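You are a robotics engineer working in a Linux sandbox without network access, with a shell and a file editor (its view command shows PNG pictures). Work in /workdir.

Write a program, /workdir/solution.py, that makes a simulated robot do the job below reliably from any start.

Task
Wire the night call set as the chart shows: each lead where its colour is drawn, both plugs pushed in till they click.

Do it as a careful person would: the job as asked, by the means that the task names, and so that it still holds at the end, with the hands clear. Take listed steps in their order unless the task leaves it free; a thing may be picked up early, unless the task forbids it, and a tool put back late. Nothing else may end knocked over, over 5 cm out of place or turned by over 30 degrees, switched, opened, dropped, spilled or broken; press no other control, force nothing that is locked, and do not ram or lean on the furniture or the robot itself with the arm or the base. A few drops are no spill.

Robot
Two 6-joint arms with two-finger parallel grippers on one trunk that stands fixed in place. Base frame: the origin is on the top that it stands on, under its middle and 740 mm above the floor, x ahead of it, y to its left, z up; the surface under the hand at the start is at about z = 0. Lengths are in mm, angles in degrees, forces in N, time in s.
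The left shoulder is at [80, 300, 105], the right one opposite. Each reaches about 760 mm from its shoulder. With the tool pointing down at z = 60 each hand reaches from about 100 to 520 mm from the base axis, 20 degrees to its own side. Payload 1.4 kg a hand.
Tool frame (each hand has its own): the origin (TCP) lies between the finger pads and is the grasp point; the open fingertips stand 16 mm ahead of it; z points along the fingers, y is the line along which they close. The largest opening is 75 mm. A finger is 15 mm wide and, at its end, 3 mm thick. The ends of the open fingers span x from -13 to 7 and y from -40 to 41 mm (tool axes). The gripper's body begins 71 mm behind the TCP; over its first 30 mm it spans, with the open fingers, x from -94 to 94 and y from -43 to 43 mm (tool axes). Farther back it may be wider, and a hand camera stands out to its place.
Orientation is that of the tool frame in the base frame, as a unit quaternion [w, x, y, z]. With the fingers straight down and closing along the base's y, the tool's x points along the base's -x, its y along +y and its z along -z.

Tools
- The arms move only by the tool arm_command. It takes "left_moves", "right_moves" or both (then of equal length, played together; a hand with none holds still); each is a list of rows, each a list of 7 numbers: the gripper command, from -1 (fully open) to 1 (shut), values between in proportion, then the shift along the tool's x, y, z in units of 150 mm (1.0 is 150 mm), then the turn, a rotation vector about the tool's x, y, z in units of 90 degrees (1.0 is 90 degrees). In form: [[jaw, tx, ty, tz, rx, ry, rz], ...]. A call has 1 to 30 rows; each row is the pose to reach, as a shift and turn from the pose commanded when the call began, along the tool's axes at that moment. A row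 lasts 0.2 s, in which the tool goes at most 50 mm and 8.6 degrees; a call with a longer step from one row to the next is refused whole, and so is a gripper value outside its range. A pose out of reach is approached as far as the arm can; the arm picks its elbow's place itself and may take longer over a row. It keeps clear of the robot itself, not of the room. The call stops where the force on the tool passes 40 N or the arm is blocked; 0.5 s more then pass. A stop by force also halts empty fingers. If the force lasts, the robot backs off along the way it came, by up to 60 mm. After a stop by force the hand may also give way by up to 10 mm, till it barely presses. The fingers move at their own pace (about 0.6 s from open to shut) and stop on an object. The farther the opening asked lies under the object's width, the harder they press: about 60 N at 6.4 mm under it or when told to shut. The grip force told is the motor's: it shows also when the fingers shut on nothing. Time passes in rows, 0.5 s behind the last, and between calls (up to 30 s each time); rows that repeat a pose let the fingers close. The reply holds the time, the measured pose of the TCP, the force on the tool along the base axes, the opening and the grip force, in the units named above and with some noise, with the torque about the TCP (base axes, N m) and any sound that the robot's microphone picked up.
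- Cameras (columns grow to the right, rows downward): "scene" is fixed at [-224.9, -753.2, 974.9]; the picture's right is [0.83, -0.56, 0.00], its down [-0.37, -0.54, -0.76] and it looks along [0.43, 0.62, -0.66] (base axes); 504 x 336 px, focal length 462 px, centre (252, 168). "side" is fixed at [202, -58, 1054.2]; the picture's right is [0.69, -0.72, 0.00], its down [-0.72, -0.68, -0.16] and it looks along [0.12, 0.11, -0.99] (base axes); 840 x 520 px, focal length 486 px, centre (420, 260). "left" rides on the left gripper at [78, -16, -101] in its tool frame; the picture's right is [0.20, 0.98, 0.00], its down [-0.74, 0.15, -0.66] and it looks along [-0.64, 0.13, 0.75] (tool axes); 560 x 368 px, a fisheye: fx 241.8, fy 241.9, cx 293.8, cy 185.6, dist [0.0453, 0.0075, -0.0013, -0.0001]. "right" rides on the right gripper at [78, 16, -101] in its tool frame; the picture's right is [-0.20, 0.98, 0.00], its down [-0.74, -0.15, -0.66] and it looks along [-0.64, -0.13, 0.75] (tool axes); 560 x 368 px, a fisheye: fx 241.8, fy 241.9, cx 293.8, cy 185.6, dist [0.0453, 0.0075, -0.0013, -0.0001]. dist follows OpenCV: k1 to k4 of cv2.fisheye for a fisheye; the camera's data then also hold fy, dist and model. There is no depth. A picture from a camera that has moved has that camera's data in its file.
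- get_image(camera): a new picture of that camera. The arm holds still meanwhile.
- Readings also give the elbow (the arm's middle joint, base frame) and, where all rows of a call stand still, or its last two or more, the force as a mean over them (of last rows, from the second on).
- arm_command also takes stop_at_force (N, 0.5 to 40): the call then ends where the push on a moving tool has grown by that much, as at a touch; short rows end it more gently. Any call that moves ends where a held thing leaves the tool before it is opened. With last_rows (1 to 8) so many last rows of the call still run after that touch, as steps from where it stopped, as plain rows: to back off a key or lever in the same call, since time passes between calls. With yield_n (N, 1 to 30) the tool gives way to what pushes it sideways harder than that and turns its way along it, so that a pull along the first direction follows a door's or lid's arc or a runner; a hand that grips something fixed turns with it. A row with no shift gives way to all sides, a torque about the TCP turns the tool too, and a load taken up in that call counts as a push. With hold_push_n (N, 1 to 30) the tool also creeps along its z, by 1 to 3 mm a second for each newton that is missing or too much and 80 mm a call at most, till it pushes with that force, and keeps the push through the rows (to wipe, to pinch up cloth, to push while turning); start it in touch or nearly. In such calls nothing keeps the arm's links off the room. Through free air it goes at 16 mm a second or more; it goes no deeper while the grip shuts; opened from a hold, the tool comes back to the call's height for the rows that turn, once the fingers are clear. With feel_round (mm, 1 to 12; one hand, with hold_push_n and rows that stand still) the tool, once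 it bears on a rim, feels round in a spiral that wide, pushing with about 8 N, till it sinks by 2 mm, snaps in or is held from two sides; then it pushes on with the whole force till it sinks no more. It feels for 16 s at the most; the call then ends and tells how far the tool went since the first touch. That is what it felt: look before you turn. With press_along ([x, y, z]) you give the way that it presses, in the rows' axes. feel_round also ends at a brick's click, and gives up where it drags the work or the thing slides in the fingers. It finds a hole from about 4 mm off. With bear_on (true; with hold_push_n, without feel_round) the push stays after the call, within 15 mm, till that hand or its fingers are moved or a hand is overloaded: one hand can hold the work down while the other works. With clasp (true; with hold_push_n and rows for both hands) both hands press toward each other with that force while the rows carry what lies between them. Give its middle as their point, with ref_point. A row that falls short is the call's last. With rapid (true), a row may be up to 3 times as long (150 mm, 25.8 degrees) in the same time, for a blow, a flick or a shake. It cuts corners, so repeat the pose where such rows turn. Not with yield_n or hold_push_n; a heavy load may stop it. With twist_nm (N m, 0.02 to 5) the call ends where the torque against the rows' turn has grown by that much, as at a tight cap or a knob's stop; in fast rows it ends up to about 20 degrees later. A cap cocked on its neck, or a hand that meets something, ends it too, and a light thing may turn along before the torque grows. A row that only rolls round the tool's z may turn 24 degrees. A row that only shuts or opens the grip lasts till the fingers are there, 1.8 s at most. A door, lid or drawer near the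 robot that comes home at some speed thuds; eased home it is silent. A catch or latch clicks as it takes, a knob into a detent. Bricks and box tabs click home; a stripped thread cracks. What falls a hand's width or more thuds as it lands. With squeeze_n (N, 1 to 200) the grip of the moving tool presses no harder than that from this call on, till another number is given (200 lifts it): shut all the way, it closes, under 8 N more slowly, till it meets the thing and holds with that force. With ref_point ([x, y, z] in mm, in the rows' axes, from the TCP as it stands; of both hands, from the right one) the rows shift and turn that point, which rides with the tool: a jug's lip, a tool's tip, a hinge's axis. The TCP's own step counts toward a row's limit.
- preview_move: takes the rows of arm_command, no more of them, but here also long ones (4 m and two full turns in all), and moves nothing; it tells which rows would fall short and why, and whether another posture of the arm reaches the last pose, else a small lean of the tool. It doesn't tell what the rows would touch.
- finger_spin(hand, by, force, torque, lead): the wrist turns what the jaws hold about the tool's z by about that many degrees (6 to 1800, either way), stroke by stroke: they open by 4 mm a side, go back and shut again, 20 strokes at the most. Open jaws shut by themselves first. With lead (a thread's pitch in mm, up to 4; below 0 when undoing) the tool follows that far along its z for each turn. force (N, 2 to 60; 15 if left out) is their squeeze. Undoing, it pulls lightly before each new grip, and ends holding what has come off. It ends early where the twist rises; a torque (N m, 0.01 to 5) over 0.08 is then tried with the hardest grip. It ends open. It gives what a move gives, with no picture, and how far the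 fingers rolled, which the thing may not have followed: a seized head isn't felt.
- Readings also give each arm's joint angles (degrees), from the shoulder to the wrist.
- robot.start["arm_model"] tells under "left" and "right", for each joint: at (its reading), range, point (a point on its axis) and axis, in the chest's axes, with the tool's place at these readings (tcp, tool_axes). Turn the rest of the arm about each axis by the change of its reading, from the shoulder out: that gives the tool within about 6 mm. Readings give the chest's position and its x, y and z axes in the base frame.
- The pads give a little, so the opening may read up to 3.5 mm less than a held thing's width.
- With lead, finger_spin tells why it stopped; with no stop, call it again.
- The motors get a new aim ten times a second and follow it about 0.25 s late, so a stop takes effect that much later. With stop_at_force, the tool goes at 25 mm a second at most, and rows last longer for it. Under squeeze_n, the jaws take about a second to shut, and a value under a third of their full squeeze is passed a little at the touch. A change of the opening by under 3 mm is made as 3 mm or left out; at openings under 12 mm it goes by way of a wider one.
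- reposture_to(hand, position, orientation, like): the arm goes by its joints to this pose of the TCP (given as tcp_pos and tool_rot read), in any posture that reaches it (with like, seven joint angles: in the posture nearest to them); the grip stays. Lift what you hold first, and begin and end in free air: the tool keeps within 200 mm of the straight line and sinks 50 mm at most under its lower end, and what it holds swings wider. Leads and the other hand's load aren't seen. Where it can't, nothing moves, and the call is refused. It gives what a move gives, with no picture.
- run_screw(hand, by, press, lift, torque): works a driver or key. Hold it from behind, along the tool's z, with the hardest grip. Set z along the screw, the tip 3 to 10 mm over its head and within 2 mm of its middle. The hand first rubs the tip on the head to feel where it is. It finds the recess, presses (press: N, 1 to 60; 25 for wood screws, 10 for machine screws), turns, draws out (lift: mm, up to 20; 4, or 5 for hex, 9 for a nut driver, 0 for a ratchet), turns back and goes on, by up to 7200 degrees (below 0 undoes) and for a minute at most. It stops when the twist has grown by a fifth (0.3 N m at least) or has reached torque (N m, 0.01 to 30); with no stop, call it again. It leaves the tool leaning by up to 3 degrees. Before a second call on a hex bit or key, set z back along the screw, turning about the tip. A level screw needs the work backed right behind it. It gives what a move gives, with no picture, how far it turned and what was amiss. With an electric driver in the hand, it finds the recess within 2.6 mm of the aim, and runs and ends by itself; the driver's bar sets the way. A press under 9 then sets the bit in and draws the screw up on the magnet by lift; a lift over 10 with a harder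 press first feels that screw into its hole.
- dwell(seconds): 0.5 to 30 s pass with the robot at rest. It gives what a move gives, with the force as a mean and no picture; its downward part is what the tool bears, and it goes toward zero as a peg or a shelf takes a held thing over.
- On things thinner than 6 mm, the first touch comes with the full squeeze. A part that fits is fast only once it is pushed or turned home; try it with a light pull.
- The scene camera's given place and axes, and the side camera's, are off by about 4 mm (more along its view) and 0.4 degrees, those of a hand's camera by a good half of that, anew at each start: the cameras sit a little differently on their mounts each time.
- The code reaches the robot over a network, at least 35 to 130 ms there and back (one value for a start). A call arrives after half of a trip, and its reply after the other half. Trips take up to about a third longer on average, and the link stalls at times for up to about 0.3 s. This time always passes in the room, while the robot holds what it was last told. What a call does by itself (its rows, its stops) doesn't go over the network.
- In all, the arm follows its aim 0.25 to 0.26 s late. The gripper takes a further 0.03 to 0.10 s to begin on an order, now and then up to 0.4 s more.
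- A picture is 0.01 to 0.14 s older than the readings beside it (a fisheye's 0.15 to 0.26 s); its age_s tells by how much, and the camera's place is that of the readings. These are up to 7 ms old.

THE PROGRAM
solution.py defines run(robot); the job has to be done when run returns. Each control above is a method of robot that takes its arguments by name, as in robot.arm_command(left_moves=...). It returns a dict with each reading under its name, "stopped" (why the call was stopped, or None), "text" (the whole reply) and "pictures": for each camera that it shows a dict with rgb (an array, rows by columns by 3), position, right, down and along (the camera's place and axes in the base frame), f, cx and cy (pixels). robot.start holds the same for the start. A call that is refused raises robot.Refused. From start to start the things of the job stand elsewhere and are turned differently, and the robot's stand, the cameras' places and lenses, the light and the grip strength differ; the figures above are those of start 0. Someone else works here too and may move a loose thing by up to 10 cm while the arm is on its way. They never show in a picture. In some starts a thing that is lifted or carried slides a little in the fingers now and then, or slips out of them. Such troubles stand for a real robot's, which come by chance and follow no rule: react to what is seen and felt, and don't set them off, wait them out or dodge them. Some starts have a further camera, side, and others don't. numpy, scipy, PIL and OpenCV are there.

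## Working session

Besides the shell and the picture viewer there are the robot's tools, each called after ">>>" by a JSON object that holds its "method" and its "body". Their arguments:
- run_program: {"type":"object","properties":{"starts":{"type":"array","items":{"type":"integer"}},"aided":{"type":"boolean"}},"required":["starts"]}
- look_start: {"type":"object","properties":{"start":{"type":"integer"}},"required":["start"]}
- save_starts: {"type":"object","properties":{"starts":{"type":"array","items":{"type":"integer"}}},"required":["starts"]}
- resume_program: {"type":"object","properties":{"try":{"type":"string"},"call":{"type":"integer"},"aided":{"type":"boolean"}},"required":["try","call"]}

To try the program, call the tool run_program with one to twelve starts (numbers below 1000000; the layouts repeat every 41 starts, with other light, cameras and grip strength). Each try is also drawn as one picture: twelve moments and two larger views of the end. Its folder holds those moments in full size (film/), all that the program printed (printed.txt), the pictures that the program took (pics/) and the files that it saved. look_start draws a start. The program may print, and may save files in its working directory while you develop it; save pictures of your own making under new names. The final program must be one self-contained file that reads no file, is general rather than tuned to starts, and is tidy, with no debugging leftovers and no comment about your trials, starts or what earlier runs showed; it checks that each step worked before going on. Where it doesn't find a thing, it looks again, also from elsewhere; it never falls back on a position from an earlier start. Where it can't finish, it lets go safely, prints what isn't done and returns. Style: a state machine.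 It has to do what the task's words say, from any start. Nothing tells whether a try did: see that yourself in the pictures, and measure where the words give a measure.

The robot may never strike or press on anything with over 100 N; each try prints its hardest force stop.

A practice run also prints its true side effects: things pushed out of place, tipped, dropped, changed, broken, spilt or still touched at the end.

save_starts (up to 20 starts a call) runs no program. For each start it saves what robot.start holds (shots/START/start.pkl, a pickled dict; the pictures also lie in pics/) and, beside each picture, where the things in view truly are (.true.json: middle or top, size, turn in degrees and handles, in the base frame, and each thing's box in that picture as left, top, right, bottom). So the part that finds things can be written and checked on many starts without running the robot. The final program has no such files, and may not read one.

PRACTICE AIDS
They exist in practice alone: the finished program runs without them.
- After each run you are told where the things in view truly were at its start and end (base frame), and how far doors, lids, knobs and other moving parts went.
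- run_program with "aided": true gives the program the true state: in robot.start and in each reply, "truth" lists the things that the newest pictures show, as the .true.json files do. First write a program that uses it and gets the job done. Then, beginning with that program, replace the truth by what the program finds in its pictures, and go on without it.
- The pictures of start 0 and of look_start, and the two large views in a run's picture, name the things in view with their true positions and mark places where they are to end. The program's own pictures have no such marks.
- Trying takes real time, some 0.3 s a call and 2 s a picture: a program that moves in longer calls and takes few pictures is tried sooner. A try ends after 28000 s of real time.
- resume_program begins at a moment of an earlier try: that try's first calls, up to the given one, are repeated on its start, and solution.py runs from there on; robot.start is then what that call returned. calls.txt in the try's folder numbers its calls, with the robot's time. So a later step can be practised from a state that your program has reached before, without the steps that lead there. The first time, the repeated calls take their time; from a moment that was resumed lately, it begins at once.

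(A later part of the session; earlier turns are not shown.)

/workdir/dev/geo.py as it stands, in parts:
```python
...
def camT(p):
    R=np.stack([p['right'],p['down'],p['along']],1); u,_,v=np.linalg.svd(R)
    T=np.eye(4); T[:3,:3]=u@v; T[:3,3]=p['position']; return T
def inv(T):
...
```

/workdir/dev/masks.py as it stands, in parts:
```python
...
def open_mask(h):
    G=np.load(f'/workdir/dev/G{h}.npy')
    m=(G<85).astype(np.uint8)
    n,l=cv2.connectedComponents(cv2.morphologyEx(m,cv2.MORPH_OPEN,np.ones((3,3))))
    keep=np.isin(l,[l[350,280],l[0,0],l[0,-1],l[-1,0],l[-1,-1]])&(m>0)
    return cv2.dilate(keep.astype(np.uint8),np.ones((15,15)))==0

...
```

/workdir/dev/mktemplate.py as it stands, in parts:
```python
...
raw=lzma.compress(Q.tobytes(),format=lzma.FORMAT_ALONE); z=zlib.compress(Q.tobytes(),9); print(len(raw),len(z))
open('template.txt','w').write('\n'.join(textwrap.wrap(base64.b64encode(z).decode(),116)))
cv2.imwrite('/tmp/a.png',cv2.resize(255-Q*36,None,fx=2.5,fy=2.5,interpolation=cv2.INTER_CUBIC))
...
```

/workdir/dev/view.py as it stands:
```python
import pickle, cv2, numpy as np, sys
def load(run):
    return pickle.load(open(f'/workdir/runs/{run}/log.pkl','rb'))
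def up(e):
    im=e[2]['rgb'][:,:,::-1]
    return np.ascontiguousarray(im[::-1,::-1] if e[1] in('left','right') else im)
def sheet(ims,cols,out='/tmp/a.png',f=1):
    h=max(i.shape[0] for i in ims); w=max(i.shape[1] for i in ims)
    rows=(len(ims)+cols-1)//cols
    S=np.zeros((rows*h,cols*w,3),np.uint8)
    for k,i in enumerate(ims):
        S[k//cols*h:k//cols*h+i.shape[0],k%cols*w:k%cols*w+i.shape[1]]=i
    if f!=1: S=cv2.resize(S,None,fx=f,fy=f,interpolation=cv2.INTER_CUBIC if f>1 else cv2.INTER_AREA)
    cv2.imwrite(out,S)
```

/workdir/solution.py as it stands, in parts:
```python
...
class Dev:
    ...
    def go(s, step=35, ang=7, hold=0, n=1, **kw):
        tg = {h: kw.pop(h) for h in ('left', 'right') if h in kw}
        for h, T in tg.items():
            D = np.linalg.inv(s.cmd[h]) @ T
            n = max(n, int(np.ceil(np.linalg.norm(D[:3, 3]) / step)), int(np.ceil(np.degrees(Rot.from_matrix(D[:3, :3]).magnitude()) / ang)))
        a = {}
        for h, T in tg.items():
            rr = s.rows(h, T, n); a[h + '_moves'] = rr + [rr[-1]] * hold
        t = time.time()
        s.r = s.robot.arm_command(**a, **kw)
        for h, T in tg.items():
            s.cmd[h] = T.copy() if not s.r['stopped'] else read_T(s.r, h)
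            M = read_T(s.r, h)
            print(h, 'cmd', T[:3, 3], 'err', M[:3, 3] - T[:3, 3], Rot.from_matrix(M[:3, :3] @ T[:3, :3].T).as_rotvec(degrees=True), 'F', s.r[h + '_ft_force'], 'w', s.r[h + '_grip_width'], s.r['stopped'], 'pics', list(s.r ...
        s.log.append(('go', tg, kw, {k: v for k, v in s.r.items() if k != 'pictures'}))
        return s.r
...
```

View /tmp/a.png

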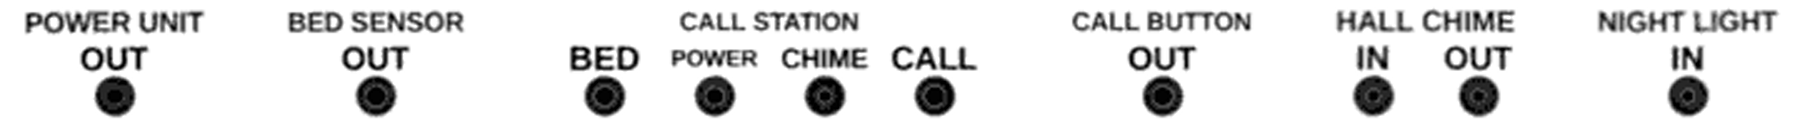

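```bash
cd /workdir/dev; cat > m0.py <<'EOF'
"""Wire the night call set: five leads, ten plugs, as the chart shows."""
import base64
import zlib

import cv2
import numpy as np
from scipy.optimize import least_squares
from scipy.spatial.transform import Rotation

# Lengths are in mm, angles in degrees.  Poses are 4 x 4 matrices.  Unless a name says otherwise they are given in
# the set's frame: its origin is on the table under the middle of the row of sockets, x points into the sockets,
# y along the row to the left and z up.

HANDS = ("left", "right")
SOCKET_Y = np.array([315, 210, 118.5, 74.5, 30.5, -13.5, -105, -189, -231, -315])
SOCKET_Z = 41.3

# What is printed on the fronts of the units (names, labels and socket rings): 1 mm a cell, ink from 0 to 7.
PRINT_SHAPE = (49, 721)
PRINT_CORNER = (360, SOCKET_Z + 38)
PRINT = """
@@TEMPLATE@@
"""


# ---------------------------------------------------------------------------------------------------- geometry

def pose(rotation, position):
    result = np.eye(4)
    result[:3, :3], result[:3, 3] = rotation, position
    return result


def inverse(frame):
    return pose(frame[:3, :3].T, -frame[:3, :3].T @ frame[:3, 3])


def apply(frame, points):
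    return np.asarray(points, float) @ frame[:3, :3].T + frame[:3, 3]


def from_twist(twist):
    """The pose that is a shift (first three numbers) and a turn (last three)."""
    return pose(cv2.Rodrigues(np.radians(np.asarray(twist[3:6], float)))[0], twist[:3])


def to_twist(frame):
    return np.r_[frame[:3, 3], Rotation.from_matrix(frame[:3, :3]).as_rotvec(degrees=True)]


def nearest_rotation(matrix):
    u, _, v = np.linalg.svd(matrix)
    return u @ v


def shifted(frame, shift):
    return pose(frame[:3, :3], frame[:3, 3] + shift)


def unit(vector):
    return vector / np.linalg.norm(vector, axis=-1, keepdims=True)


def heading(yaw):
    return np.array([np.cos(np.radians(yaw)), np.sin(np.radians(yaw)), 0.0])


def wrapped(angle):
    return (angle + 180) % 360 - 180


def hand_pose(position, yaw, tilt):
    """Fingers down, leaning forward by tilt, with the hand's camera looking along yaw."""
    turn = Rotation.from_euler("ZY", [yaw, -tilt], degrees=True).as_matrix()
    return pose(turn @ np.diag([-1.0, 1.0, -1.0]), position)


EOF
cat > m1.py <<'EOF'
# ---------------------------------------------------------------------------------------------------- the arms

class Chain:
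    """The kinematics of one arm in the base frame, by the angles that its six motors read."""
    JOINTS = [0, 1, 3, 4, 5, 6]

    def __init__(self, start, hand):
        model = start["arm_model"][hand]
        chest = pose(np.array(start["chest axes"]).T, start["chest position"])
        self.home = np.array(model["at"])[self.JOINTS]
        self.limits = np.array(model["range"])[self.JOINTS]
        self.points = apply(chest, np.array(model["point"])[self.JOINTS])
        self.axes = unit(np.array(model["axis"])[self.JOINTS] @ chest[:3, :3].T)
        self.tool = chest @ pose(nearest_rotation(np.array(model["tool_axes"]).T), model["tcp"])

    def forward(self, angles):
        """The tool's pose, and the joints' axes and a point on each."""
        frame, axes, points = np.eye(4), np.empty((6, 3)), np.empty((6, 3))
        for i, turn in enumerate(np.radians(angles - self.home)):
            axes[i], points[i] = frame[:3, :3] @ self.axes[i], apply(frame, self.points[i])
            rotation = cv2.Rodrigues(self.axes[i] * turn)[0]
            frame = frame @ pose(rotation, self.points[i] - rotation @ self.points[i])
        return frame @ self.tool, axes, points

    def tool_at(self, angles):
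        return self.forward(angles)[0]

    def jacobian(self, angles, point=(0, 0, 0)):
        """How a point of the tool shifts and the tool turns for each degree of each joint."""
        frame, axes, points = self.forward(angles)
        return np.vstack([np.radians(np.cross(axes, apply(frame, point) - points)).T, axes.T])

    def solve(self, goal, seed):
        """The angles that give the pose, or None."""
        angles = np.array(seed, float)
        for _ in range(25):
            frame, axes, points = self.forward(angles)
            miss = np.r_[goal[:3, 3] - frame[:3, 3], np.degrees(cv2.Rodrigues(goal[:3, :3] @ frame[:3, :3].T)[0][:, 0])]
            if np.abs(miss).max() < 0.01:
                return angles
            jacobian = np.vstack([np.radians(np.cross(axes, frame[:3, 3] - points)).T, axes.T])
            step = np.linalg.solve(jacobian.T @ jacobian + 1e-4 * np.eye(6), jacobian.T @ miss)
            angles += step * min(1.0, 25 / np.abs(step).max())
        return None

    def margin(self, angles):
        """How far the nearest joint is from its limit."""
        return min((angles - self.limits[:, 0]).min(), (self.limits[:, 1] - angles).min())


EOF
cat > m2.py <<'EOF'
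# ---------------------------------------------------------------------------------------------------- pictures

# One finger (tool axes, y outward from its pad) and the gripper's body, as the corners of convex shapes.
FINGER = np.array([[6, 0, 16], [6, 3, 16], [-6, 0, 16], [-6, 3, 16], [7, 0, -66], [7, 26, -40], [7, 24, -66],
                   [-45, 0, -28], [-45, 12, -30], [-70, 0, -45], [-70, 24, -66]], float)
BODY = np.array([[x, y, z] for x in (-94, 10) for y in (-46, 46) for z in (-130, -62)], float)


def camera_pose(picture):
    axes = np.stack([picture["right"], picture["down"], picture["along"]], axis=1)
    return pose(nearest_rotation(axes), picture["position"])


class View:
    """A picture of a hand's fisheye camera.  Calibration.locate gives it its pose."""

    def __init__(self, picture, hand, angles, opening):
        self.hand, self.angles, self.opening = hand, angles, opening
        self.rgb = np.asarray(picture["rgb"]).astype(np.float32)
        self.gray = self.rgb.mean(axis=2)
        self.focal = np.array([picture["f"], picture["fy"]])
        self.centre = np.array([picture["cx"], picture["cy"]])
        self.distortion = np.r_[np.asarray(picture["dist"])[::-1], 1.0]
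        self.camera = self.mount = self.free = self.lit = None
        self.marks = 0

    def pixels(self, points, camera=None):
        local = apply(inverse(self.camera if camera is None else camera), points)
        radius = np.hypot(local[..., 0], local[..., 1]) + 1e-9
        angle = np.arctan2(radius, local[..., 2])
        bent = angle * np.polyval(self.distortion, np.minimum(angle, 1.6) ** 2)
        return self.centre + self.focal * local[..., :2] * (bent / radius)[..., None]

    def rays(self, pixels):
        """Unit directions through pixels."""
        flat = (np.asarray(pixels, float) - self.centre) / self.focal
        bent = np.linalg.norm(flat, axis=-1) + 1e-9
        angle = bent
        for _ in range(6):
            angle = bent / np.polyval(self.distortion, angle ** 2)
        local = np.concatenate([flat * (np.sin(angle) / bent)[..., None], np.cos(angle)[..., None]], axis=-1)
        return local @ self.camera[:3, :3].T

    def on_level(self, pixels, height):
        rays = self.rays(pixels)
        return self.camera[:3, 3] + rays * ((height - self.camera[2, 3]) / np.minimum(rays[..., 2:], -1e-3))

    @staticmethod
    def sample(image, pixels):
        return cv2.remap(image, np.asarray(pixels, np.float32), None, cv2.INTER_LINEAR)

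    def shape_mask(self, corners, camera=None):
        """The pixels that a convex shape covers."""
        share = np.linspace(0, 1, 5)[:, None, None, None]
        points = (corners[:, None] * share + corners[None] * (1 - share)).reshape(-1, 3)
        mask = np.zeros(self.gray.shape, np.uint8)
        outline = cv2.convexHull(np.round(self.pixels(points, camera) * 8).astype(np.int32))
        return cv2.fillConvexPoly(mask, outline, 1, shift=3)

    def set_mount(self, mount):
        """Given the camera's pose on the tool, mark the pixels that show neither the gripper nor the lens's rim."""
        self.mount = mount
        rows, columns = np.indices(self.gray.shape)
        self.lit = np.hypot(columns - self.centre[0], rows - self.centre[1]) < 282
        hidden = self.shape_mask(BODY, mount)
        for side in (1, -1):
            hidden |= self.shape_mask((FINGER + [0, self.opening / 2, 0]) * [1, side, 1], mount)
        self.gripper = hidden > 0
        self.free = (self.lit & (cv2.dilate(hidden, np.ones((7, 7), np.uint8)) == 0)).astype(np.float32)


def parabola_peak(before, at, after):
    return 0.5 * (before - after) / min(before - 2 * at + after, -1e-9)


class Fronts:
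    """Finds the print on the units' fronts in a picture."""
    SCALE = 2
    BANDS = ((2, 15), (16, 29), (28, 48))

    def __init__(self):
        cells = np.frombuffer(zlib.decompress(base64.b64decode(PRINT)), np.uint8).reshape(PRINT_SHAPE)
        self.coarse = cv2.GaussianBlur(1 - cells.astype(np.float32) / 7, (0, 0), 1.0)
        rows, columns = np.indices((PRINT_SHAPE[0] * self.SCALE, PRINT_SHAPE[1] * self.SCALE), np.float32) / self.SCALE
        fine = cv2.remap(1 - cells.astype(np.float32) / 7, columns, rows, cv2.INTER_CUBIC, None, cv2.BORDER_REPLICATE)
        self.fine = cv2.GaussianBlur(fine, (0, 0), 0.5 * self.SCALE)
        self.patches = []
        for top, bottom in self.BANDS:
            inked = np.flatnonzero(cells[top + 2:bottom - 1].max(axis=0) > 1)
            for run in np.split(inked, np.flatnonzero(np.diff(inked) > 5) + 1):
                cuts = np.linspace(run[0] - 2, run[-1] + 2, 2 + (run[-1] - run[0]) // 23).round().astype(int)
                self.patches += [(top, bottom, left, right) for left, right in zip(cuts, cuts[1:])]

    @staticmethod
    def point(row, column):
        row, column = np.broadcast_arrays(row, column)
        return np.stack([0.0 * row, PRINT_CORNER[0] - column, PRINT_CORNER[1] - row], axis=-1)

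    def match(self, view, camera, reach):
        """Points of the fronts and the pixels that show them, each within reach (mm) of where camera puts it."""
        points, pixels, scale = [], [], self.SCALE
        for top, bottom, left, right in self.patches:
            middle = self.point((top + bottom) / 2, (left + right) / 2)
            probe = view.pixels(middle + [[0, 0, 0], [0, 1, 0], [0, 0, 1]], camera)
            if np.linalg.svd(probe[1:] - probe[0])[1][1] < 0.42 or middle[0] < camera[0, 3]:
                continue
            rows = np.arange((top - reach) * scale, (bottom + reach) * scale + 1) / scale
            columns = np.arange((left - reach) * scale, (right + reach) * scale + 1) / scale
            grid = view.pixels(self.point(rows[:, None], columns[None]), camera)
            free = view.sample(view.free, grid)
            if free.mean() < 0.4:
                continue
            patch = self.fine[top * scale:bottom * scale + 1, left * scale:right * scale + 1]
            seen = cv2.GaussianBlur(view.sample(view.gray, grid), (0, 0), 0.4 * scale)
            score = cv2.matchTemplate(seen, patch, cv2.TM_CCOEFF_NORMED)
            j, i = np.unravel_index(score.argmax(), score.shape)
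            inside = 0 < j < score.shape[0] - 1 and 0 < i < score.shape[1] - 1
            if not inside or score[j, i] < 0.7 or free[j:j + patch.shape[0], i:i + patch.shape[1]].min() < 0.5:
                continue
            down = (j + parabola_peak(*score[j - 1:j + 2, i])) / scale - reach
            across = (i + parabola_peak(*score[j, i - 1:i + 2])) / scale - reach
            points.append(middle)
            pixels.append(view.pixels(middle - [0, across, down], camera))
        return np.array(points).reshape(-1, 3), np.array(pixels).reshape(-1, 2)

    def guesses(self, view, camera):
        """Matches like those of match, for when the set's place isn't known yet: the likeliest places of its units."""
        found = []
        for distance in range(-70, 71, 14):
            ys, zs = camera[1, 3] + np.arange(300, -300, -1.0), np.arange(130, -20, -1.0)
            plane = np.stack(np.broadcast_arrays(float(distance), ys[None], zs[:, None]), axis=-1)
            grid = view.pixels(plane, camera)
            seen = cv2.GaussianBlur(view.sample(view.gray, grid), (0, 0), 1.0)
            for middle in (315, 210, 96, 8, -105, -210, -315):
                left = PRINT_CORNER[0] - middle - 38
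                score = cv2.matchTemplate(seen, self.coarse[:, left:left + 77], cv2.TM_CCOEFF_NORMED)
                j, i = np.unravel_index(score.argmax(), score.shape)
                rows, columns = np.array([8, 8, 38, 38]), np.array([8, 68, 8, 68])
                found.append((score[j, i], self.point(rows, left + columns), grid[j + rows, i + columns]))
        return [guess[1:] for guess in sorted(found, key=lambda guess: -guess[0])[:12]]


class Calibration:
    """A Kalman filter for the place of the set and for what the arms' readings are off by.

    Its state: the set's pose in the base frame, and for each arm its joints' offsets, their play, and the shift of
    the camera on its mount.  Every picture that shows the units' fronts corrects it.
    """
    PLAY = np.array([0.2, 0.15, 0.15, 0.25, 0.15, 0.15])
    PIXEL_NOISE = 0.25

    def __init__(self, start, chains):
        self.chains, self.fronts = chains, Fronts()
        self.state = np.r_[480.0, np.zeros(41)]
        arm = np.r_[1.5, 1.5, 1.5, 2.5, 2.5, 2.5, self.PLAY, 2.0, 2.0, 2.0, 0.25, 0.25, 0.25]
        self.spread = np.diag(np.r_[80, 200, 0.5, 0.1, 0.1, 10, arm, arm] ** 2)
        self.nominal = {hand: inverse(chains[hand].tool) @ camera_pose(start["pictures"][hand]) for hand in HANDS}
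        self.last_angles = {hand: chains[hand].home for hand in HANDS}

    @staticmethod
    def part(hand, name):
        first = 6 + 18 * HANDS.index(hand) + {"offset": 0, "play": 6, "mount": 12}[name]
        return slice(first, first + 6)

    def set_pose(self):
        """The set's frame in the base frame."""
        return from_twist(self.state[:6])

    def error(self, hand):
        return self.state[self.part(hand, "offset")] + self.state[self.part(hand, "play")]

    def mount(self, hand):
        return self.nominal[hand] @ from_twist(self.state[self.part(hand, "mount")])

    def tool(self, hand, angles):
        """Where the tool truly is at these readings."""
        return inverse(self.set_pose()) @ self.chains[hand].tool_at(angles + self.error(hand))

    def angles_for(self, hand, goal, seed):
        """The readings at which the tool truly is at goal, or None."""
        angles = self.chains[hand].solve(self.set_pose() @ goal, seed + self.error(hand))
        return None if angles is None else angles - self.error(hand)

    def camera(self, view):
        return self.tool(view.hand, view.angles) @ self.mount(view.hand)

    def correct(self, predict, measured, noise, columns):
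        """An iterated, robust Kalman step.  Returns the state's new spread and each measurement's miss."""
        before, jacobian = self.state.copy(), np.zeros((measured.size, self.state.size))
        for step in range(7):
            predicted = predict()
            if step in (0, 1, 3):
                for column in columns:
                    self.state[column] += 1e-3
                    jacobian[:, column] = (predict() - predicted).ravel() / 1e-3
                    self.state[column] -= 1e-3
            miss = np.linalg.norm(measured - predicted, axis=1)
            scale = max(1.5 * noise, 1.5 * np.median(miss))
            variance = np.repeat(noise ** 2 * (1 + (miss / scale) ** 2) ** 2, measured.shape[1])
            gain = np.linalg.solve(jacobian @ self.spread @ jacobian.T + np.diag(variance), jacobian @ self.spread).T
            self.state = before + gain @ ((measured - predicted).ravel() + jacobian @ (self.state - before))
        spread = self.spread - gain @ jacobian @ self.spread
        return (spread + spread.T) / 2, np.linalg.norm(measured - predict(), axis=1)

    def fit(self, view, points, pixels, noise):
        first = self.part(view.hand, "offset").start
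        return self.correct(lambda: view.pixels(points, self.camera(view)), pixels, noise,
                            [*range(6), *range(first, first + 18)])

    def loosen(self, hand, angles):
        """The play of a joint is taken up anew as it moves."""
        keep = np.ones(self.state.size)
        part = self.part(hand, "play")
        keep[part] = 0.9 * np.exp(-np.abs(angles - self.last_angles[hand]) / 3)
        self.state *= keep
        self.spread *= np.outer(keep, keep)
        self.spread[part, part] += np.diag((1 - keep[part] ** 2) * self.PLAY ** 2)
        self.last_angles[hand] = angles

    def track(self, view, reaches):
        """Correct the state by matches sought within each of the reaches in turn.  Returns how many fit, and the spread."""
        before = self.state.copy()
        for reach in reaches:
            points, pixels = self.fronts.match(view, self.camera(view), reach)
            if len(points) < 4:
                return 0, None
            current, self.state = self.state, before.copy()
            spread, miss = self.fit(view, points, pixels, self.PIXEL_NOISE)
        return int((miss < 0.8).sum()), spread

    def locate(self, view, search=False):
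        """Give the view its pose, and learn from it.  With search, the set is sought in the whole picture."""
        view.set_mount(self.mount(view.hand))
        self.loosen(view.hand, view.angles)
        before, spread = self.state.copy(), self.spread
        best = (0, before, spread)
        for guess in self.fronts.guesses(view, self.camera(view)) if search else [None]:
            self.state = before.copy()
            if guess is not None:
                self.fit(view, *guess, 1.5)
            count, new_spread = self.track(view, (7, 4, 2) if search else (5, 2))
            if count > best[0] and count >= (10 if search else 5):
                best = (count, self.state.copy(), new_spread)
        view.marks, self.state, self.spread = best
        view.camera = self.camera(view)
        return view.marks > 0


EOF
cat > build.py <<'EOF'
import sys,glob,os
os.chdir('/workdir/dev')
def source(extra=()):
    s=''.join(open(f).read() for f in sorted(glob.glob('m[0-9].py')))
    s=s.replace('@@TEMPLATE@@',open('template.txt').read())
    return s+''.join('\n\n'+open(f).read() for f in extra)
open('core.py','w').write(source())
if __name__=='__main__':
    open('../solution.py','w').write(source(sys.argv[1:]).rstrip()+'\n')
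EOF
cat > t1.py <<'EOF'
import build, pickle, time
from core import *
from view import *
np.set_printoptions(precision=2, suppress=True, linewidth=200)
ims=[]
for i in range(30):
    s=pickle.load(open(f'../shots/{i}/start.pkl','rb'))
    ch={h:Chain(s,h) for h in HANDS}; cal=Calibration(s,ch); t=time.time(); n=[]
    for h in HANDS:
        v=View(s['pictures'][h],h,ch[h].home,75); cal.locate(v,True); n.append(v.marks)
        if i in(0,5):
            im=v.rgb[...,::-1].astype(np.uint8).copy(); c,_=cv2.findContours(v.free.astype(np.uint8),cv2.RETR_LIST,cv2.CHAIN_APPROX_NONE); cv2.drawContours(im,c,-1,(0,255,0))
            for p in v.pixels([[0,y,SOCKET_Z] for y in SOCKET_Y]): cv2.circle(im,tuple(int(round(a)) for a in p),2,(0,0,255))
            ims.append(im[::-1,::-1])
    print(i,n,cal.state[:6],cal.error('left'),cal.error('right'),'%.1f'%(time.time()-t))
sheet(ims,2,f=1.3)
EOF
python3 t1.py
```

```text
0 [15, 13] [476.25  -3.25   0.01   0.     0.    -0.69] [ 0.54 -0.21 -0.16 -1.84 -0.28 -1.59] [-0.16  0.41  0.12  0.27  0.5   0.32] 1.8
1 [18, 16] [471.54  51.45   0.01  -0.     0.     0.46] [-0.29  0.38  0.2   0.56  0.49  1.7 ] [ 0.15  0.13  0.13 -0.7   0.37  0.47] 1.5
2 [18, 14] [475.45  43.37   0.     0.01   0.    -1.6 ] [ 1.16 -0.5  -0.1  -2.37 -0.06 -2.73] [-0.71  0.3  -0.11  1.64 -0.    2.4 ] 1.6
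3 [14, 17] [481.86 -47.03   0.03  -0.     0.01   1.59] [ 0.21  0.44  0.18 -0.88  1.49  2.97] [ 0.31 -0.14 -0.44 -3.26  0.74  2.72] 1.6
4 [12, 15] [420.93 -47.58   0.01  -0.    -0.     0.83] [ 0.41  0.58  0.55  0.75  0.3  -2.99] [ 0.02 -0.07 -0.29 -0.71 -1.24 -1.93] 1.4
5 [17, 13] [466.02  50.14  -0.03   0.    -0.01  -0.09] [ 0.44  0.08  0.34  1.74  1.17 -0.02] [ 0.03 -0.    0.16  2.45  0.03  1.05] 1.6
6 [19, 10] [486.67 150.73   0.03  -0.     0.01  -1.05] [-0.15  0.01 -0.36 -3.67 -0.08 -0.34] [-0.33  0.27  0.04 -1.   -1.5   0.01] 1.5
7 [15, 12] [474.58  52.79   0.01  -0.01   0.     1.31] [-0.43  0.26 -0.01  0.63 -0.86 -2.6 ] [ 0.53 -0.11 -0.07 -2.32 -0.29 -5.31] 1.6
8 [23, 0] [403.24 101.49  -0.01  -0.    -0.    -3.4 ] [-0.14  0.07  0.17  2.    1.29  0.5 ] [0. 0. 0. 0. 0. 0.] 1.2
9 [18, 0] [469.23  94.14  -0.01  -0.    -0.    -0.25] [ 0.02 -0.32 -0.12  1.01 -0.27  0.07] [0. 0. 0. 0. 0. 0.] 1.6
10 [15, 13] [423.51  55.33  -0.01  -0.01  -0.     0.55] [ 0.51 -0.43 -0.19  0.92  2.91  1.36] [ 0.31  0.03 -0.12 -0.56 -0.48  1.88] 1.3
11 [17, 12] [474.23  48.62  -0.02   0.    -0.     0.16] [ 0.02 -0.56 -0.24  0.21 -0.4  -1.2 ] [-0.47 -0.05 -0.09  0.63 -0.4   0.1 ] 1.7
12 [15, 15] [461.23  51.07  -0.02  -0.01  -0.01   1.31] [-0.31  0.14  0.73  3.98 -0.44 -1.44] [-1.1   0.36  0.08  0.36 -1.94  0.51] 1.6
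13 [16, 0] [466.85 105.04  -0.01  -0.    -0.     0.27] [0.03 0.28 0.38 1.76 0.92 0.03] [0. 0. 0. 0. 0. 0.] 1.5
14 [18, 0] [470.97  96.42   0.     0.    -0.    -0.88] [ 0.01  0.07  0.04  0.03 -1.03  0.07] [0. 0. 0. 0. 0. 0.] 1.7
15 [18, 15] [467.1   48.79  -0.    -0.    -0.    -0.44] [-0.86  0.34  0.3   0.87 -0.51  2.25] [-0.77  0.32  0.34  0.97 -0.66  1.98] 1.4
16 [17, 10] [468.63  55.38  -0.01  -0.    -0.    -0.19] [-0.25  0.39  0.17  0.82  1.36  1.  ] [ 0.42 -0.33  0.04  0.88 -0.94 -0.87] 1.6
17 [16, 12] [470.68   4.16  -0.    -0.01  -0.     0.7 ] [-0.76  0.42  0.06  1.64 -0.08  2.45] [ 0.76 -0.02  0.35 -0.3  -0.08 -1.66] 1.7
18 [18, 15] [483.91  58.68   0.04  -0.01   0.01   1.29] [-0.05  0.54  0.02 -1.17  1.69 -0.84] [ 0.77 -0.39 -0.52 -4.2  -1.3  -3.25] 1.8
19 [18, 12] [475.43  56.09  -0.01  -0.01  -0.     0.79] [-1.34  0.13 -0.17  1.3  -0.17  1.81] [ 0.13 -0.54 -0.11 -1.2  -2.11 -2.36] 1.7
20 [17, 10] [463.44  53.43  -0.02  -0.    -0.01   0.14] [-1.16  0.26  0.2   1.75 -0.45  0.49] [-0.59 -0.13  0.25  1.66 -2.75 -1.17] 1.4
21 [16, 10] [478.64 142.91   0.01   0.01   0.    -1.37] [ 0.24 -0.19 -0.12 -1.45 -0.7   0.35] [-0.44  0.41  0.21  0.87  1.72  2.07] 1.5
22 [18, 10] [469.2   42.91  -0.01   0.01  -0.01  -2.32] [-0.1   0.1   0.24 -1.75 -1.73 -0.9 ] [-1.44  0.58  0.65  5.61 -1.28  2.85] 1.5
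23 [17, 16] [473.63  55.86  -0.    -0.01   0.     1.17] [-1.29 -0.29 -0.22  1.88 -0.34  3.12] [-0.51  0.19  0.12 -2.   -1.85  0.84] 1.2
24 [16, 12] [469.79   0.38  -0.01  -0.    -0.     0.7 ] [-0.6   0.21 -0.09  1.48 -1.03  0.45] [ 0.88 -0.24  0.21 -0.11  0.87 -3.55] 1.7
25 [19, 12] [480.2   43.87   0.01   0.01   0.    -2.42] [ 1.33 -0.32 -0.3  -4.1   1.02 -2.77] [-0.09  0.1  -0.1   1.9   0.88  1.08] 1.6
26 [16, 13] [464.49   0.44   0.    -0.    -0.    -0.09] [ 0.58  0.22  0.65  1.09  2.05 -0.82] [-0.9   0.94  0.42  1.55 -1.09  3.18] 1.7
27 [25, 0] [415.11 100.33   0.01   0.     0.    -3.09] [-0.11  0.48  0.15 -1.01 -0.06  0.41] [0. 0. 0. 0. 0. 0.] 1.1
28 [18, 15] [480.67  46.68   0.03   0.     0.01  -1.76] [ 0.65 -0.01 -0.21 -3.34  1.28 -0.4 ] [ 0.06  0.29 -0.04 -0.74  0.71  1.16] 1.5
29 [17, 10] [461.97  51.46  -0.02  -0.    -0.01  -0.04] [-0.71  0.3   0.27  2.61 -1.    0.76] [ 0.05  0.3   0.65  2.18 -1.27 -1.42] 1.5
```

View /tmp/a.png

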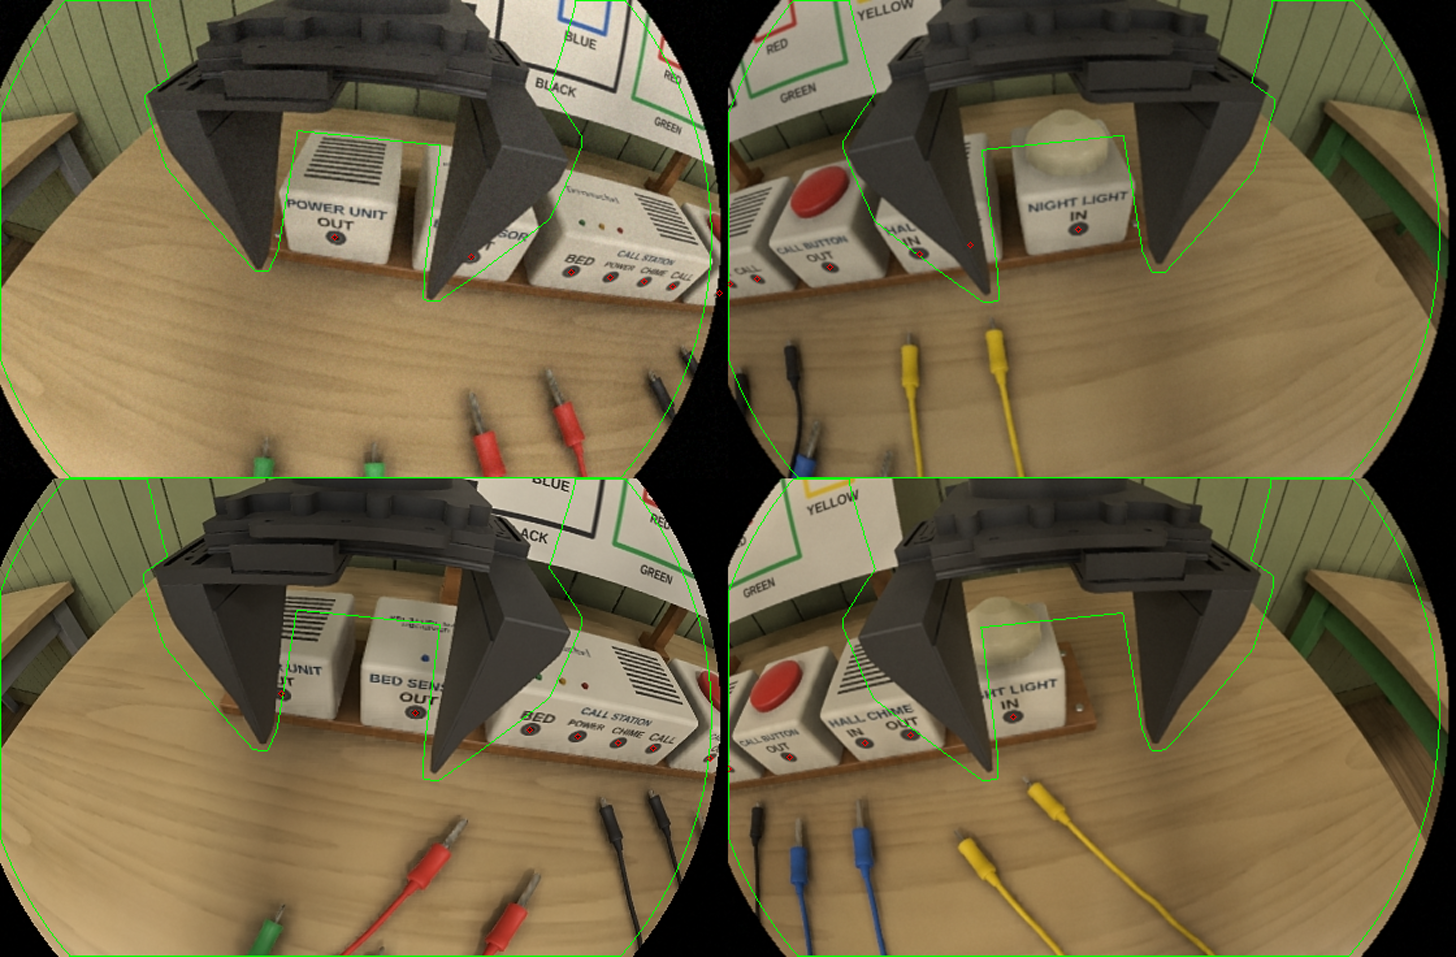

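```bash
cd /workdir/dev; cat > t2.py <<'EOF'
import build, pickle, time
from core import *
np.set_printoptions(precision=2, suppress=True, linewidth=200)
s=pickle.load(open('../shots/0/start.pkl','rb'))
P,X=pickle.load(open('m2.pkl','rb'))
ch={h:Chain(s,h) for h in HANDS}; cal=Calibration(s,ch)
for h in HANDS: cal.locate(View(s['pictures'][h],h,ch[h].home,75),True)
E=[]
for p in P:
    h=p['h']; q=ch[h].solve(p['T']@inverse(cal.nominal[h]),np.array(p['r'][h+'_joint angles'])[Chain.JOINTS])
    v=View(dict(s['pictures'][h],rgb=p['rgb']),h,q,p['r'][h+'_grip_width']); pre=cal.camera(v); t=time.time(); cal.locate(v)
    C=shifted(p['C'],[0,0,1.3]); D=v.camera@inverse(C); tip=apply(C@inverse(cal.mount(h)),[0,0,16])
    e=np.r_[apply(D,tip)-tip,to_twist(D)[3:]]; E.append(e)
    print(h[0],v.marks,'pred',apply(pre@inverse(v.camera),tip)-tip,'vs sfm',e,'%.2f'%(time.time()-t)) if len(E)%3==0 else 0
print(np.mean(E,0),np.std(E,0)); print(cal.state)
EOF
python3 t2.py
```

```text
l 21 pred [ 0.2  -0.53  0.05] vs sfm [-0.   -0.09 -0.31  0.03 -0.22  0.05] 0.06
l 34 pred [ 1.49  2.79 -0.62] vs sfm [-0.34  0.13  0.15 -0.09 -0.16 -0.05] 0.06
l 24 pred [-0.21  0.48  0.31] vs sfm [-0.54 -0.13 -0.04  0.03 -0.15  0.01] 0.05
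r 23 pred [-0.21  0.19  0.58] vs sfm [-0.06 -0.1  -0.2   0.01 -0.31  0.04] 0.06
r 30 pred [ 3.08 -2.28 -2.19] vs sfm [ 0.19  0.46 -0.07 -0.05 -0.16 -0.09] 0.06
r 21 pred [-0.55  0.11  0.07] vs sfm [ 0.01 -0.45 -0.54  0.11 -0.33  0.12] 0.05
l 19 pred [ 0.2  -1.91  0.12] vs sfm [ 0.45  0.06 -0.21  0.08 -0.44 -0.06] 0.05
l 25 pred [0.53 0.7  0.75] vs sfm [-0.02  0.13 -0.01  0.02 -0.17 -0.02] 0.06
l 32 pred [-0.7  -0.58  0.93] vs sfm [ 0.08 -0.   -0.18  0.   -0.26 -0.02] 0.07
l 22 pred [ 0.74 -0.24 -1.95] vs sfm [ 0.09  0.12  0.15  0.   -0.04 -0.02] 0.06
r 12 pred [-0.57  0.12 -0.89] vs sfm [-0.94 -0.65  0.45  0.01 -0.25  0.01] 0.05
r 11 pred [ 0.37 -1.05 -0.09] vs sfm [ 0.09  0.18  0.06 -0.   -0.17 -0.01] 0.05
r 27 pred [-0.71  0.53  0.25] vs sfm [ 0.11 -0.29 -0.22  0.05 -0.49  0.07] 0.07
r 0 pred [ 0.66 -0.68 -2.  ] vs sfm [ 5.12  3.15  7.3   1.15 -1.29 -0.03] 0.02
r 11 pred [-0.1  -1.39 -0.42] vs sfm [-0.37 -0.09 -0.04 -0.01 -0.12  0.02] 0.05
[-0.02 -0.01 -0.13  0.01 -0.26 -0.02] [0.96 1.01 1.45 0.22 0.25 0.09]
[475.54  -8.51  -0.65   0.01   0.44  -1.2    1.28   0.09   0.62  -1.93   0.06  -1.1    0.06  -0.14  -0.05  -0.03  -0.03  -0.07  -1.88   5.55   0.07  -0.39  -0.06   0.03  -1.11   0.4    0.49   1.21
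   0.52   0.09   0.17  -0.07  -0.06  -0.1    0.03   0.01   1.24   1.46   1.45  -0.29  -0.07  -0.11]
```

```bash
cd /workdir/dev; cat > t3.py <<'EOF'
import build, pickle, time
from core import *
from view import *
from scipy.optimize import minimize
np.set_printoptions(precision=2, suppress=True, linewidth=200)
V={h:[] for h in HANDS}
for i in range(30):
    s=pickle.load(open(f'../shots/{i}/start.pkl','rb')); ch={h:Chain(s,h) for h in HANDS}; cal=Calibration(s,ch)
    for h in HANDS:
        v=View(s['pictures'][h],h,ch[h].home,75); v.camera=cal.nominal[h]; V[h].append(v)
def render(v,side,p,c,n=14,S=4):
    x0,x1,t0,x2,x3,t1,t2=p
    H=np.array([[x0,0,16],[x0,t0,16],[x1,0,16],[x1,t0,16],[x2,0,-10],[x2,t1,-10],[x3,0,-10],[x3,t2,-10]])
    px=v.pixels((H+[0,37.5,0])*[1,side,1])-c+n
    m=np.zeros(((2*n+1)*8,)*2,np.uint8); cv2.fillConvexPoly(m,cv2.convexHull(np.round((px*8+3.5)*16).astype(np.int32)),255,cv2.LINE_AA,4)
    return cv2.GaussianBlur(1-cv2.resize(m,None,fx=1/8,fy=1/8,interpolation=cv2.INTER_AREA).astype(np.float32)/255,(0,0),.8)
def meas(p):
    out={}
    for h in HANDS:
        for side in (1,-1):
            v=V[h][0]; c=np.round(v.pixels([6,39*side,12])).astype(int); t=render(v,side,p,c,12); o=[]
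            for v in V[h]:
                g=np.minimum(v.gray[c[1]-24:c[1]+25,c[0]-24:c[0]+25],95)
                r=cv2.matchTemplate(g,t,cv2.TM_CCOEFF_NORMED); j,i=np.unravel_index(r[1:-1,1:-1].argmax(),(23,23)); j+=1;i+=1
                o.append([i-12+parabola_peak(*r[j,i-1:i+2]),j-12+parabola_peak(*r[j-1:j+2,i]),r[j,i]])
            out[h,side]=np.array(o)
    return out
p0=np.array([6,-6,3,6.4,-29,12,5.])
f=lambda p:-np.mean([np.median(o[:,2]) for o in meas(np.r_[6,p[0],p[1],6.4,p[2:]]).values()])
o=minimize(f,p0[[1,2,4,5,6]],method='Nelder-Mead',options=dict(initial_simplex=p0[[1,2,4,5,6]]+np.r_[np.zeros((1,5)),np.eye(5)*2],maxfev=150)); p=np.r_[6,o.x[:2],6.4,o.x[2:]]; print(p,o.fun)
m=meas(p)
for k,o in m.items(): print(k,np.median(o,0),o.mean(0),o.std(0))
for h in HANDS:
    D=[]
    for i in range(30):
        v=V[h][i]; tips=np.array([[6,39,16],[6,-39,16.]]); px=v.pixels(tips)+[m[h,1][i,:2],m[h,-1][i,:2]]
        r=least_squares(lambda x:(v.pixels(tips,shifted(v.camera,x))-px).ravel(),np.zeros(3)); D.append(np.r_[r.x,np.abs(r.fun).max()])
    D=np.array(D); print(h,V[h][0].camera[:3,3],np.median(D,0),D.std(0),D[:3])
EOF
python3 t3.py
```

```text
[  6.    -6.3    2.42   6.4  -25.13   6.96   7.76] -0.9753712937235832
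('left', 1) [ 0.71 -1.26  0.98] [ 0.76 -1.95  0.94] [2.99 2.74 0.1 ]
('left', -1) [-0.85 -1.04  0.97] [-1.16 -0.81  0.93] [3.2 3.6 0.1]
('right', 1) [ 1.84 -0.61  0.97] [ 1.79 -0.67  0.95] [2.29 3.05 0.04]
('right', -1) [-0.1  -0.19  0.98] [-0.28 -0.41  0.98] [2.39 2.84 0.02]
left [ 79.11 -16.02 -99.68] [-1.57  0.32  0.94  0.33] [1.72 1.56 2.96 1.75] [[-2.06 -0.79 -0.76  0.11]
 [-2.42  0.21  2.16  0.01]
 [-2.85 -1.34 -1.09  0.56]]
right [  79.36   17.09 -101.33] [-1.2  -0.81  1.79  0.32] [2.28 1.18 2.15 0.16] [[-0.74 -0.71  2.55  0.52]
 [-2.2  -1.41  2.44  0.38]
 [-1.67  0.77  0.03  0.64]]
```

```bash
cd /workdir/dev; cat > t4.py <<'EOF'
import build, pickle, json
from core import *
np.set_printoptions(precision=2, suppress=True, linewidth=200)
D={}
for i in range(30):
    s=pickle.load(open(f'../shots/{i}/start.pkl','rb')); ch={h:Chain(s,h) for h in HANDS}; cal=Calibration(s,ch)
    for h in HANDS:
        v=View(s['pictures'][h],h,ch[h].home,75); cal.locate(v,True)
        px=np.stack(np.indices(v.gray.shape)[::-1],-1); X=v.on_level(px,0)
        tb=(v.free>0)&(X[...,0]<-25)&(X[...,0]>-200)&(abs(X[...,1]-v.camera[1,3])<250); wood=np.median(v.rgb[tb],0); D.setdefault('wood',[]).append(wood)
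        w=v.sample(v.rgb,v.pixels([[[0,y+d,24] for y in SOCKET_Y for d in(-12,12)]]))[0]; ok=v.sample(v.free,v.pixels([[[0,y+d,24] for y in SOCKET_Y for d in(-12,12)]]))[0]>.9
        D.setdefault('white',[]).append(np.median(w[ok],0)/wood)
        D.setdefault('shadow',[]).append(np.median(v.rgb[tb&(X[...,0]>-35)],0)/wood)
        for t in json.load(open(f'../shots/{i}/pics/000_{h}.true.json'))['things']:
            if 'plug' in t['name'] and 'box' in t:
                l,tp,r,b=t['box']
                if tp<3 or l<40 or r>520: continue
                c=v.rgb[(tp+b)//2-6:(tp+b)//2+1,(l+r)//2-3:(l+r)//2+4].reshape(-1,3)/wood
                k=np.argsort(-np.abs(np.log(c+.02)).sum(1))[5:12]
                D.setdefault(t['name'],[]).append(c[k].mean(0))
for k,a in D.items():
    a=np.array(a); print(k,len(a),np.percentile(a,[5,50,95],axis=0).tolist().__repr__()[:0],*np.percentile(a,[5,50,95],axis=0),'chroma',*np.percentile(a/a.sum(1,keepdims=True),[5,50,95],axis=0))
EOF
python3 t4.py
```

```text
wood 60  [131.95 112.85  72.  ] [164.  136.5  93. ] [180.15 150.05 104.05] chroma [0.41 0.34 0.22] [0.42 0.35 0.23] [0.43 0.35 0.24]
white 60  [0.83 0.84 0.89] [1.1  1.23 1.56] [1.17 1.32 1.69] chroma [0.28 0.31 0.34] [0.28 0.32 0.4 ] [0.33 0.33 0.41]
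shadow 60  [0.94 0.93 0.94] [0.96 0.96 0.97] [1. 1. 1.] chroma [0.33 0.33 0.33] [0.33 0.33 0.34] [0.33 0.33 0.34]
red plug 19  [0.94 0.35 0.36] [1.09 0.41 0.46] [1.2  0.46 0.54] chroma [0.54 0.21 0.22] [0.55 0.21 0.24] [0.57 0.21 0.25]
black plug 33  [0.21 0.21 0.24] [0.24 0.24 0.28] [0.29 0.32 0.43] chroma [0.28 0.31 0.36] [0.3  0.32 0.38] [0.32 0.32 0.41]
yellow plug 32  [1.03 1.   0.29] [1.24 1.26 0.36] [1.34 1.34 0.41] chroma [0.43 0.43 0.12] [0.44 0.43 0.13] [0.45 0.44 0.14]
green plug 42  [0.28 0.71 0.48] [0.32 0.81 0.55] [0.38 1.02 0.71] chroma [0.18 0.45 0.32] [0.19 0.48 0.33] [0.23 0.49 0.34]
blue plug 17  [0.25 0.47 1.11] [0.29 0.57 1.42] [0.39 0.72 1.77] chroma [0.12 0.25 0.61] [0.13 0.25 0.62] [0.14 0.26 0.63]
```

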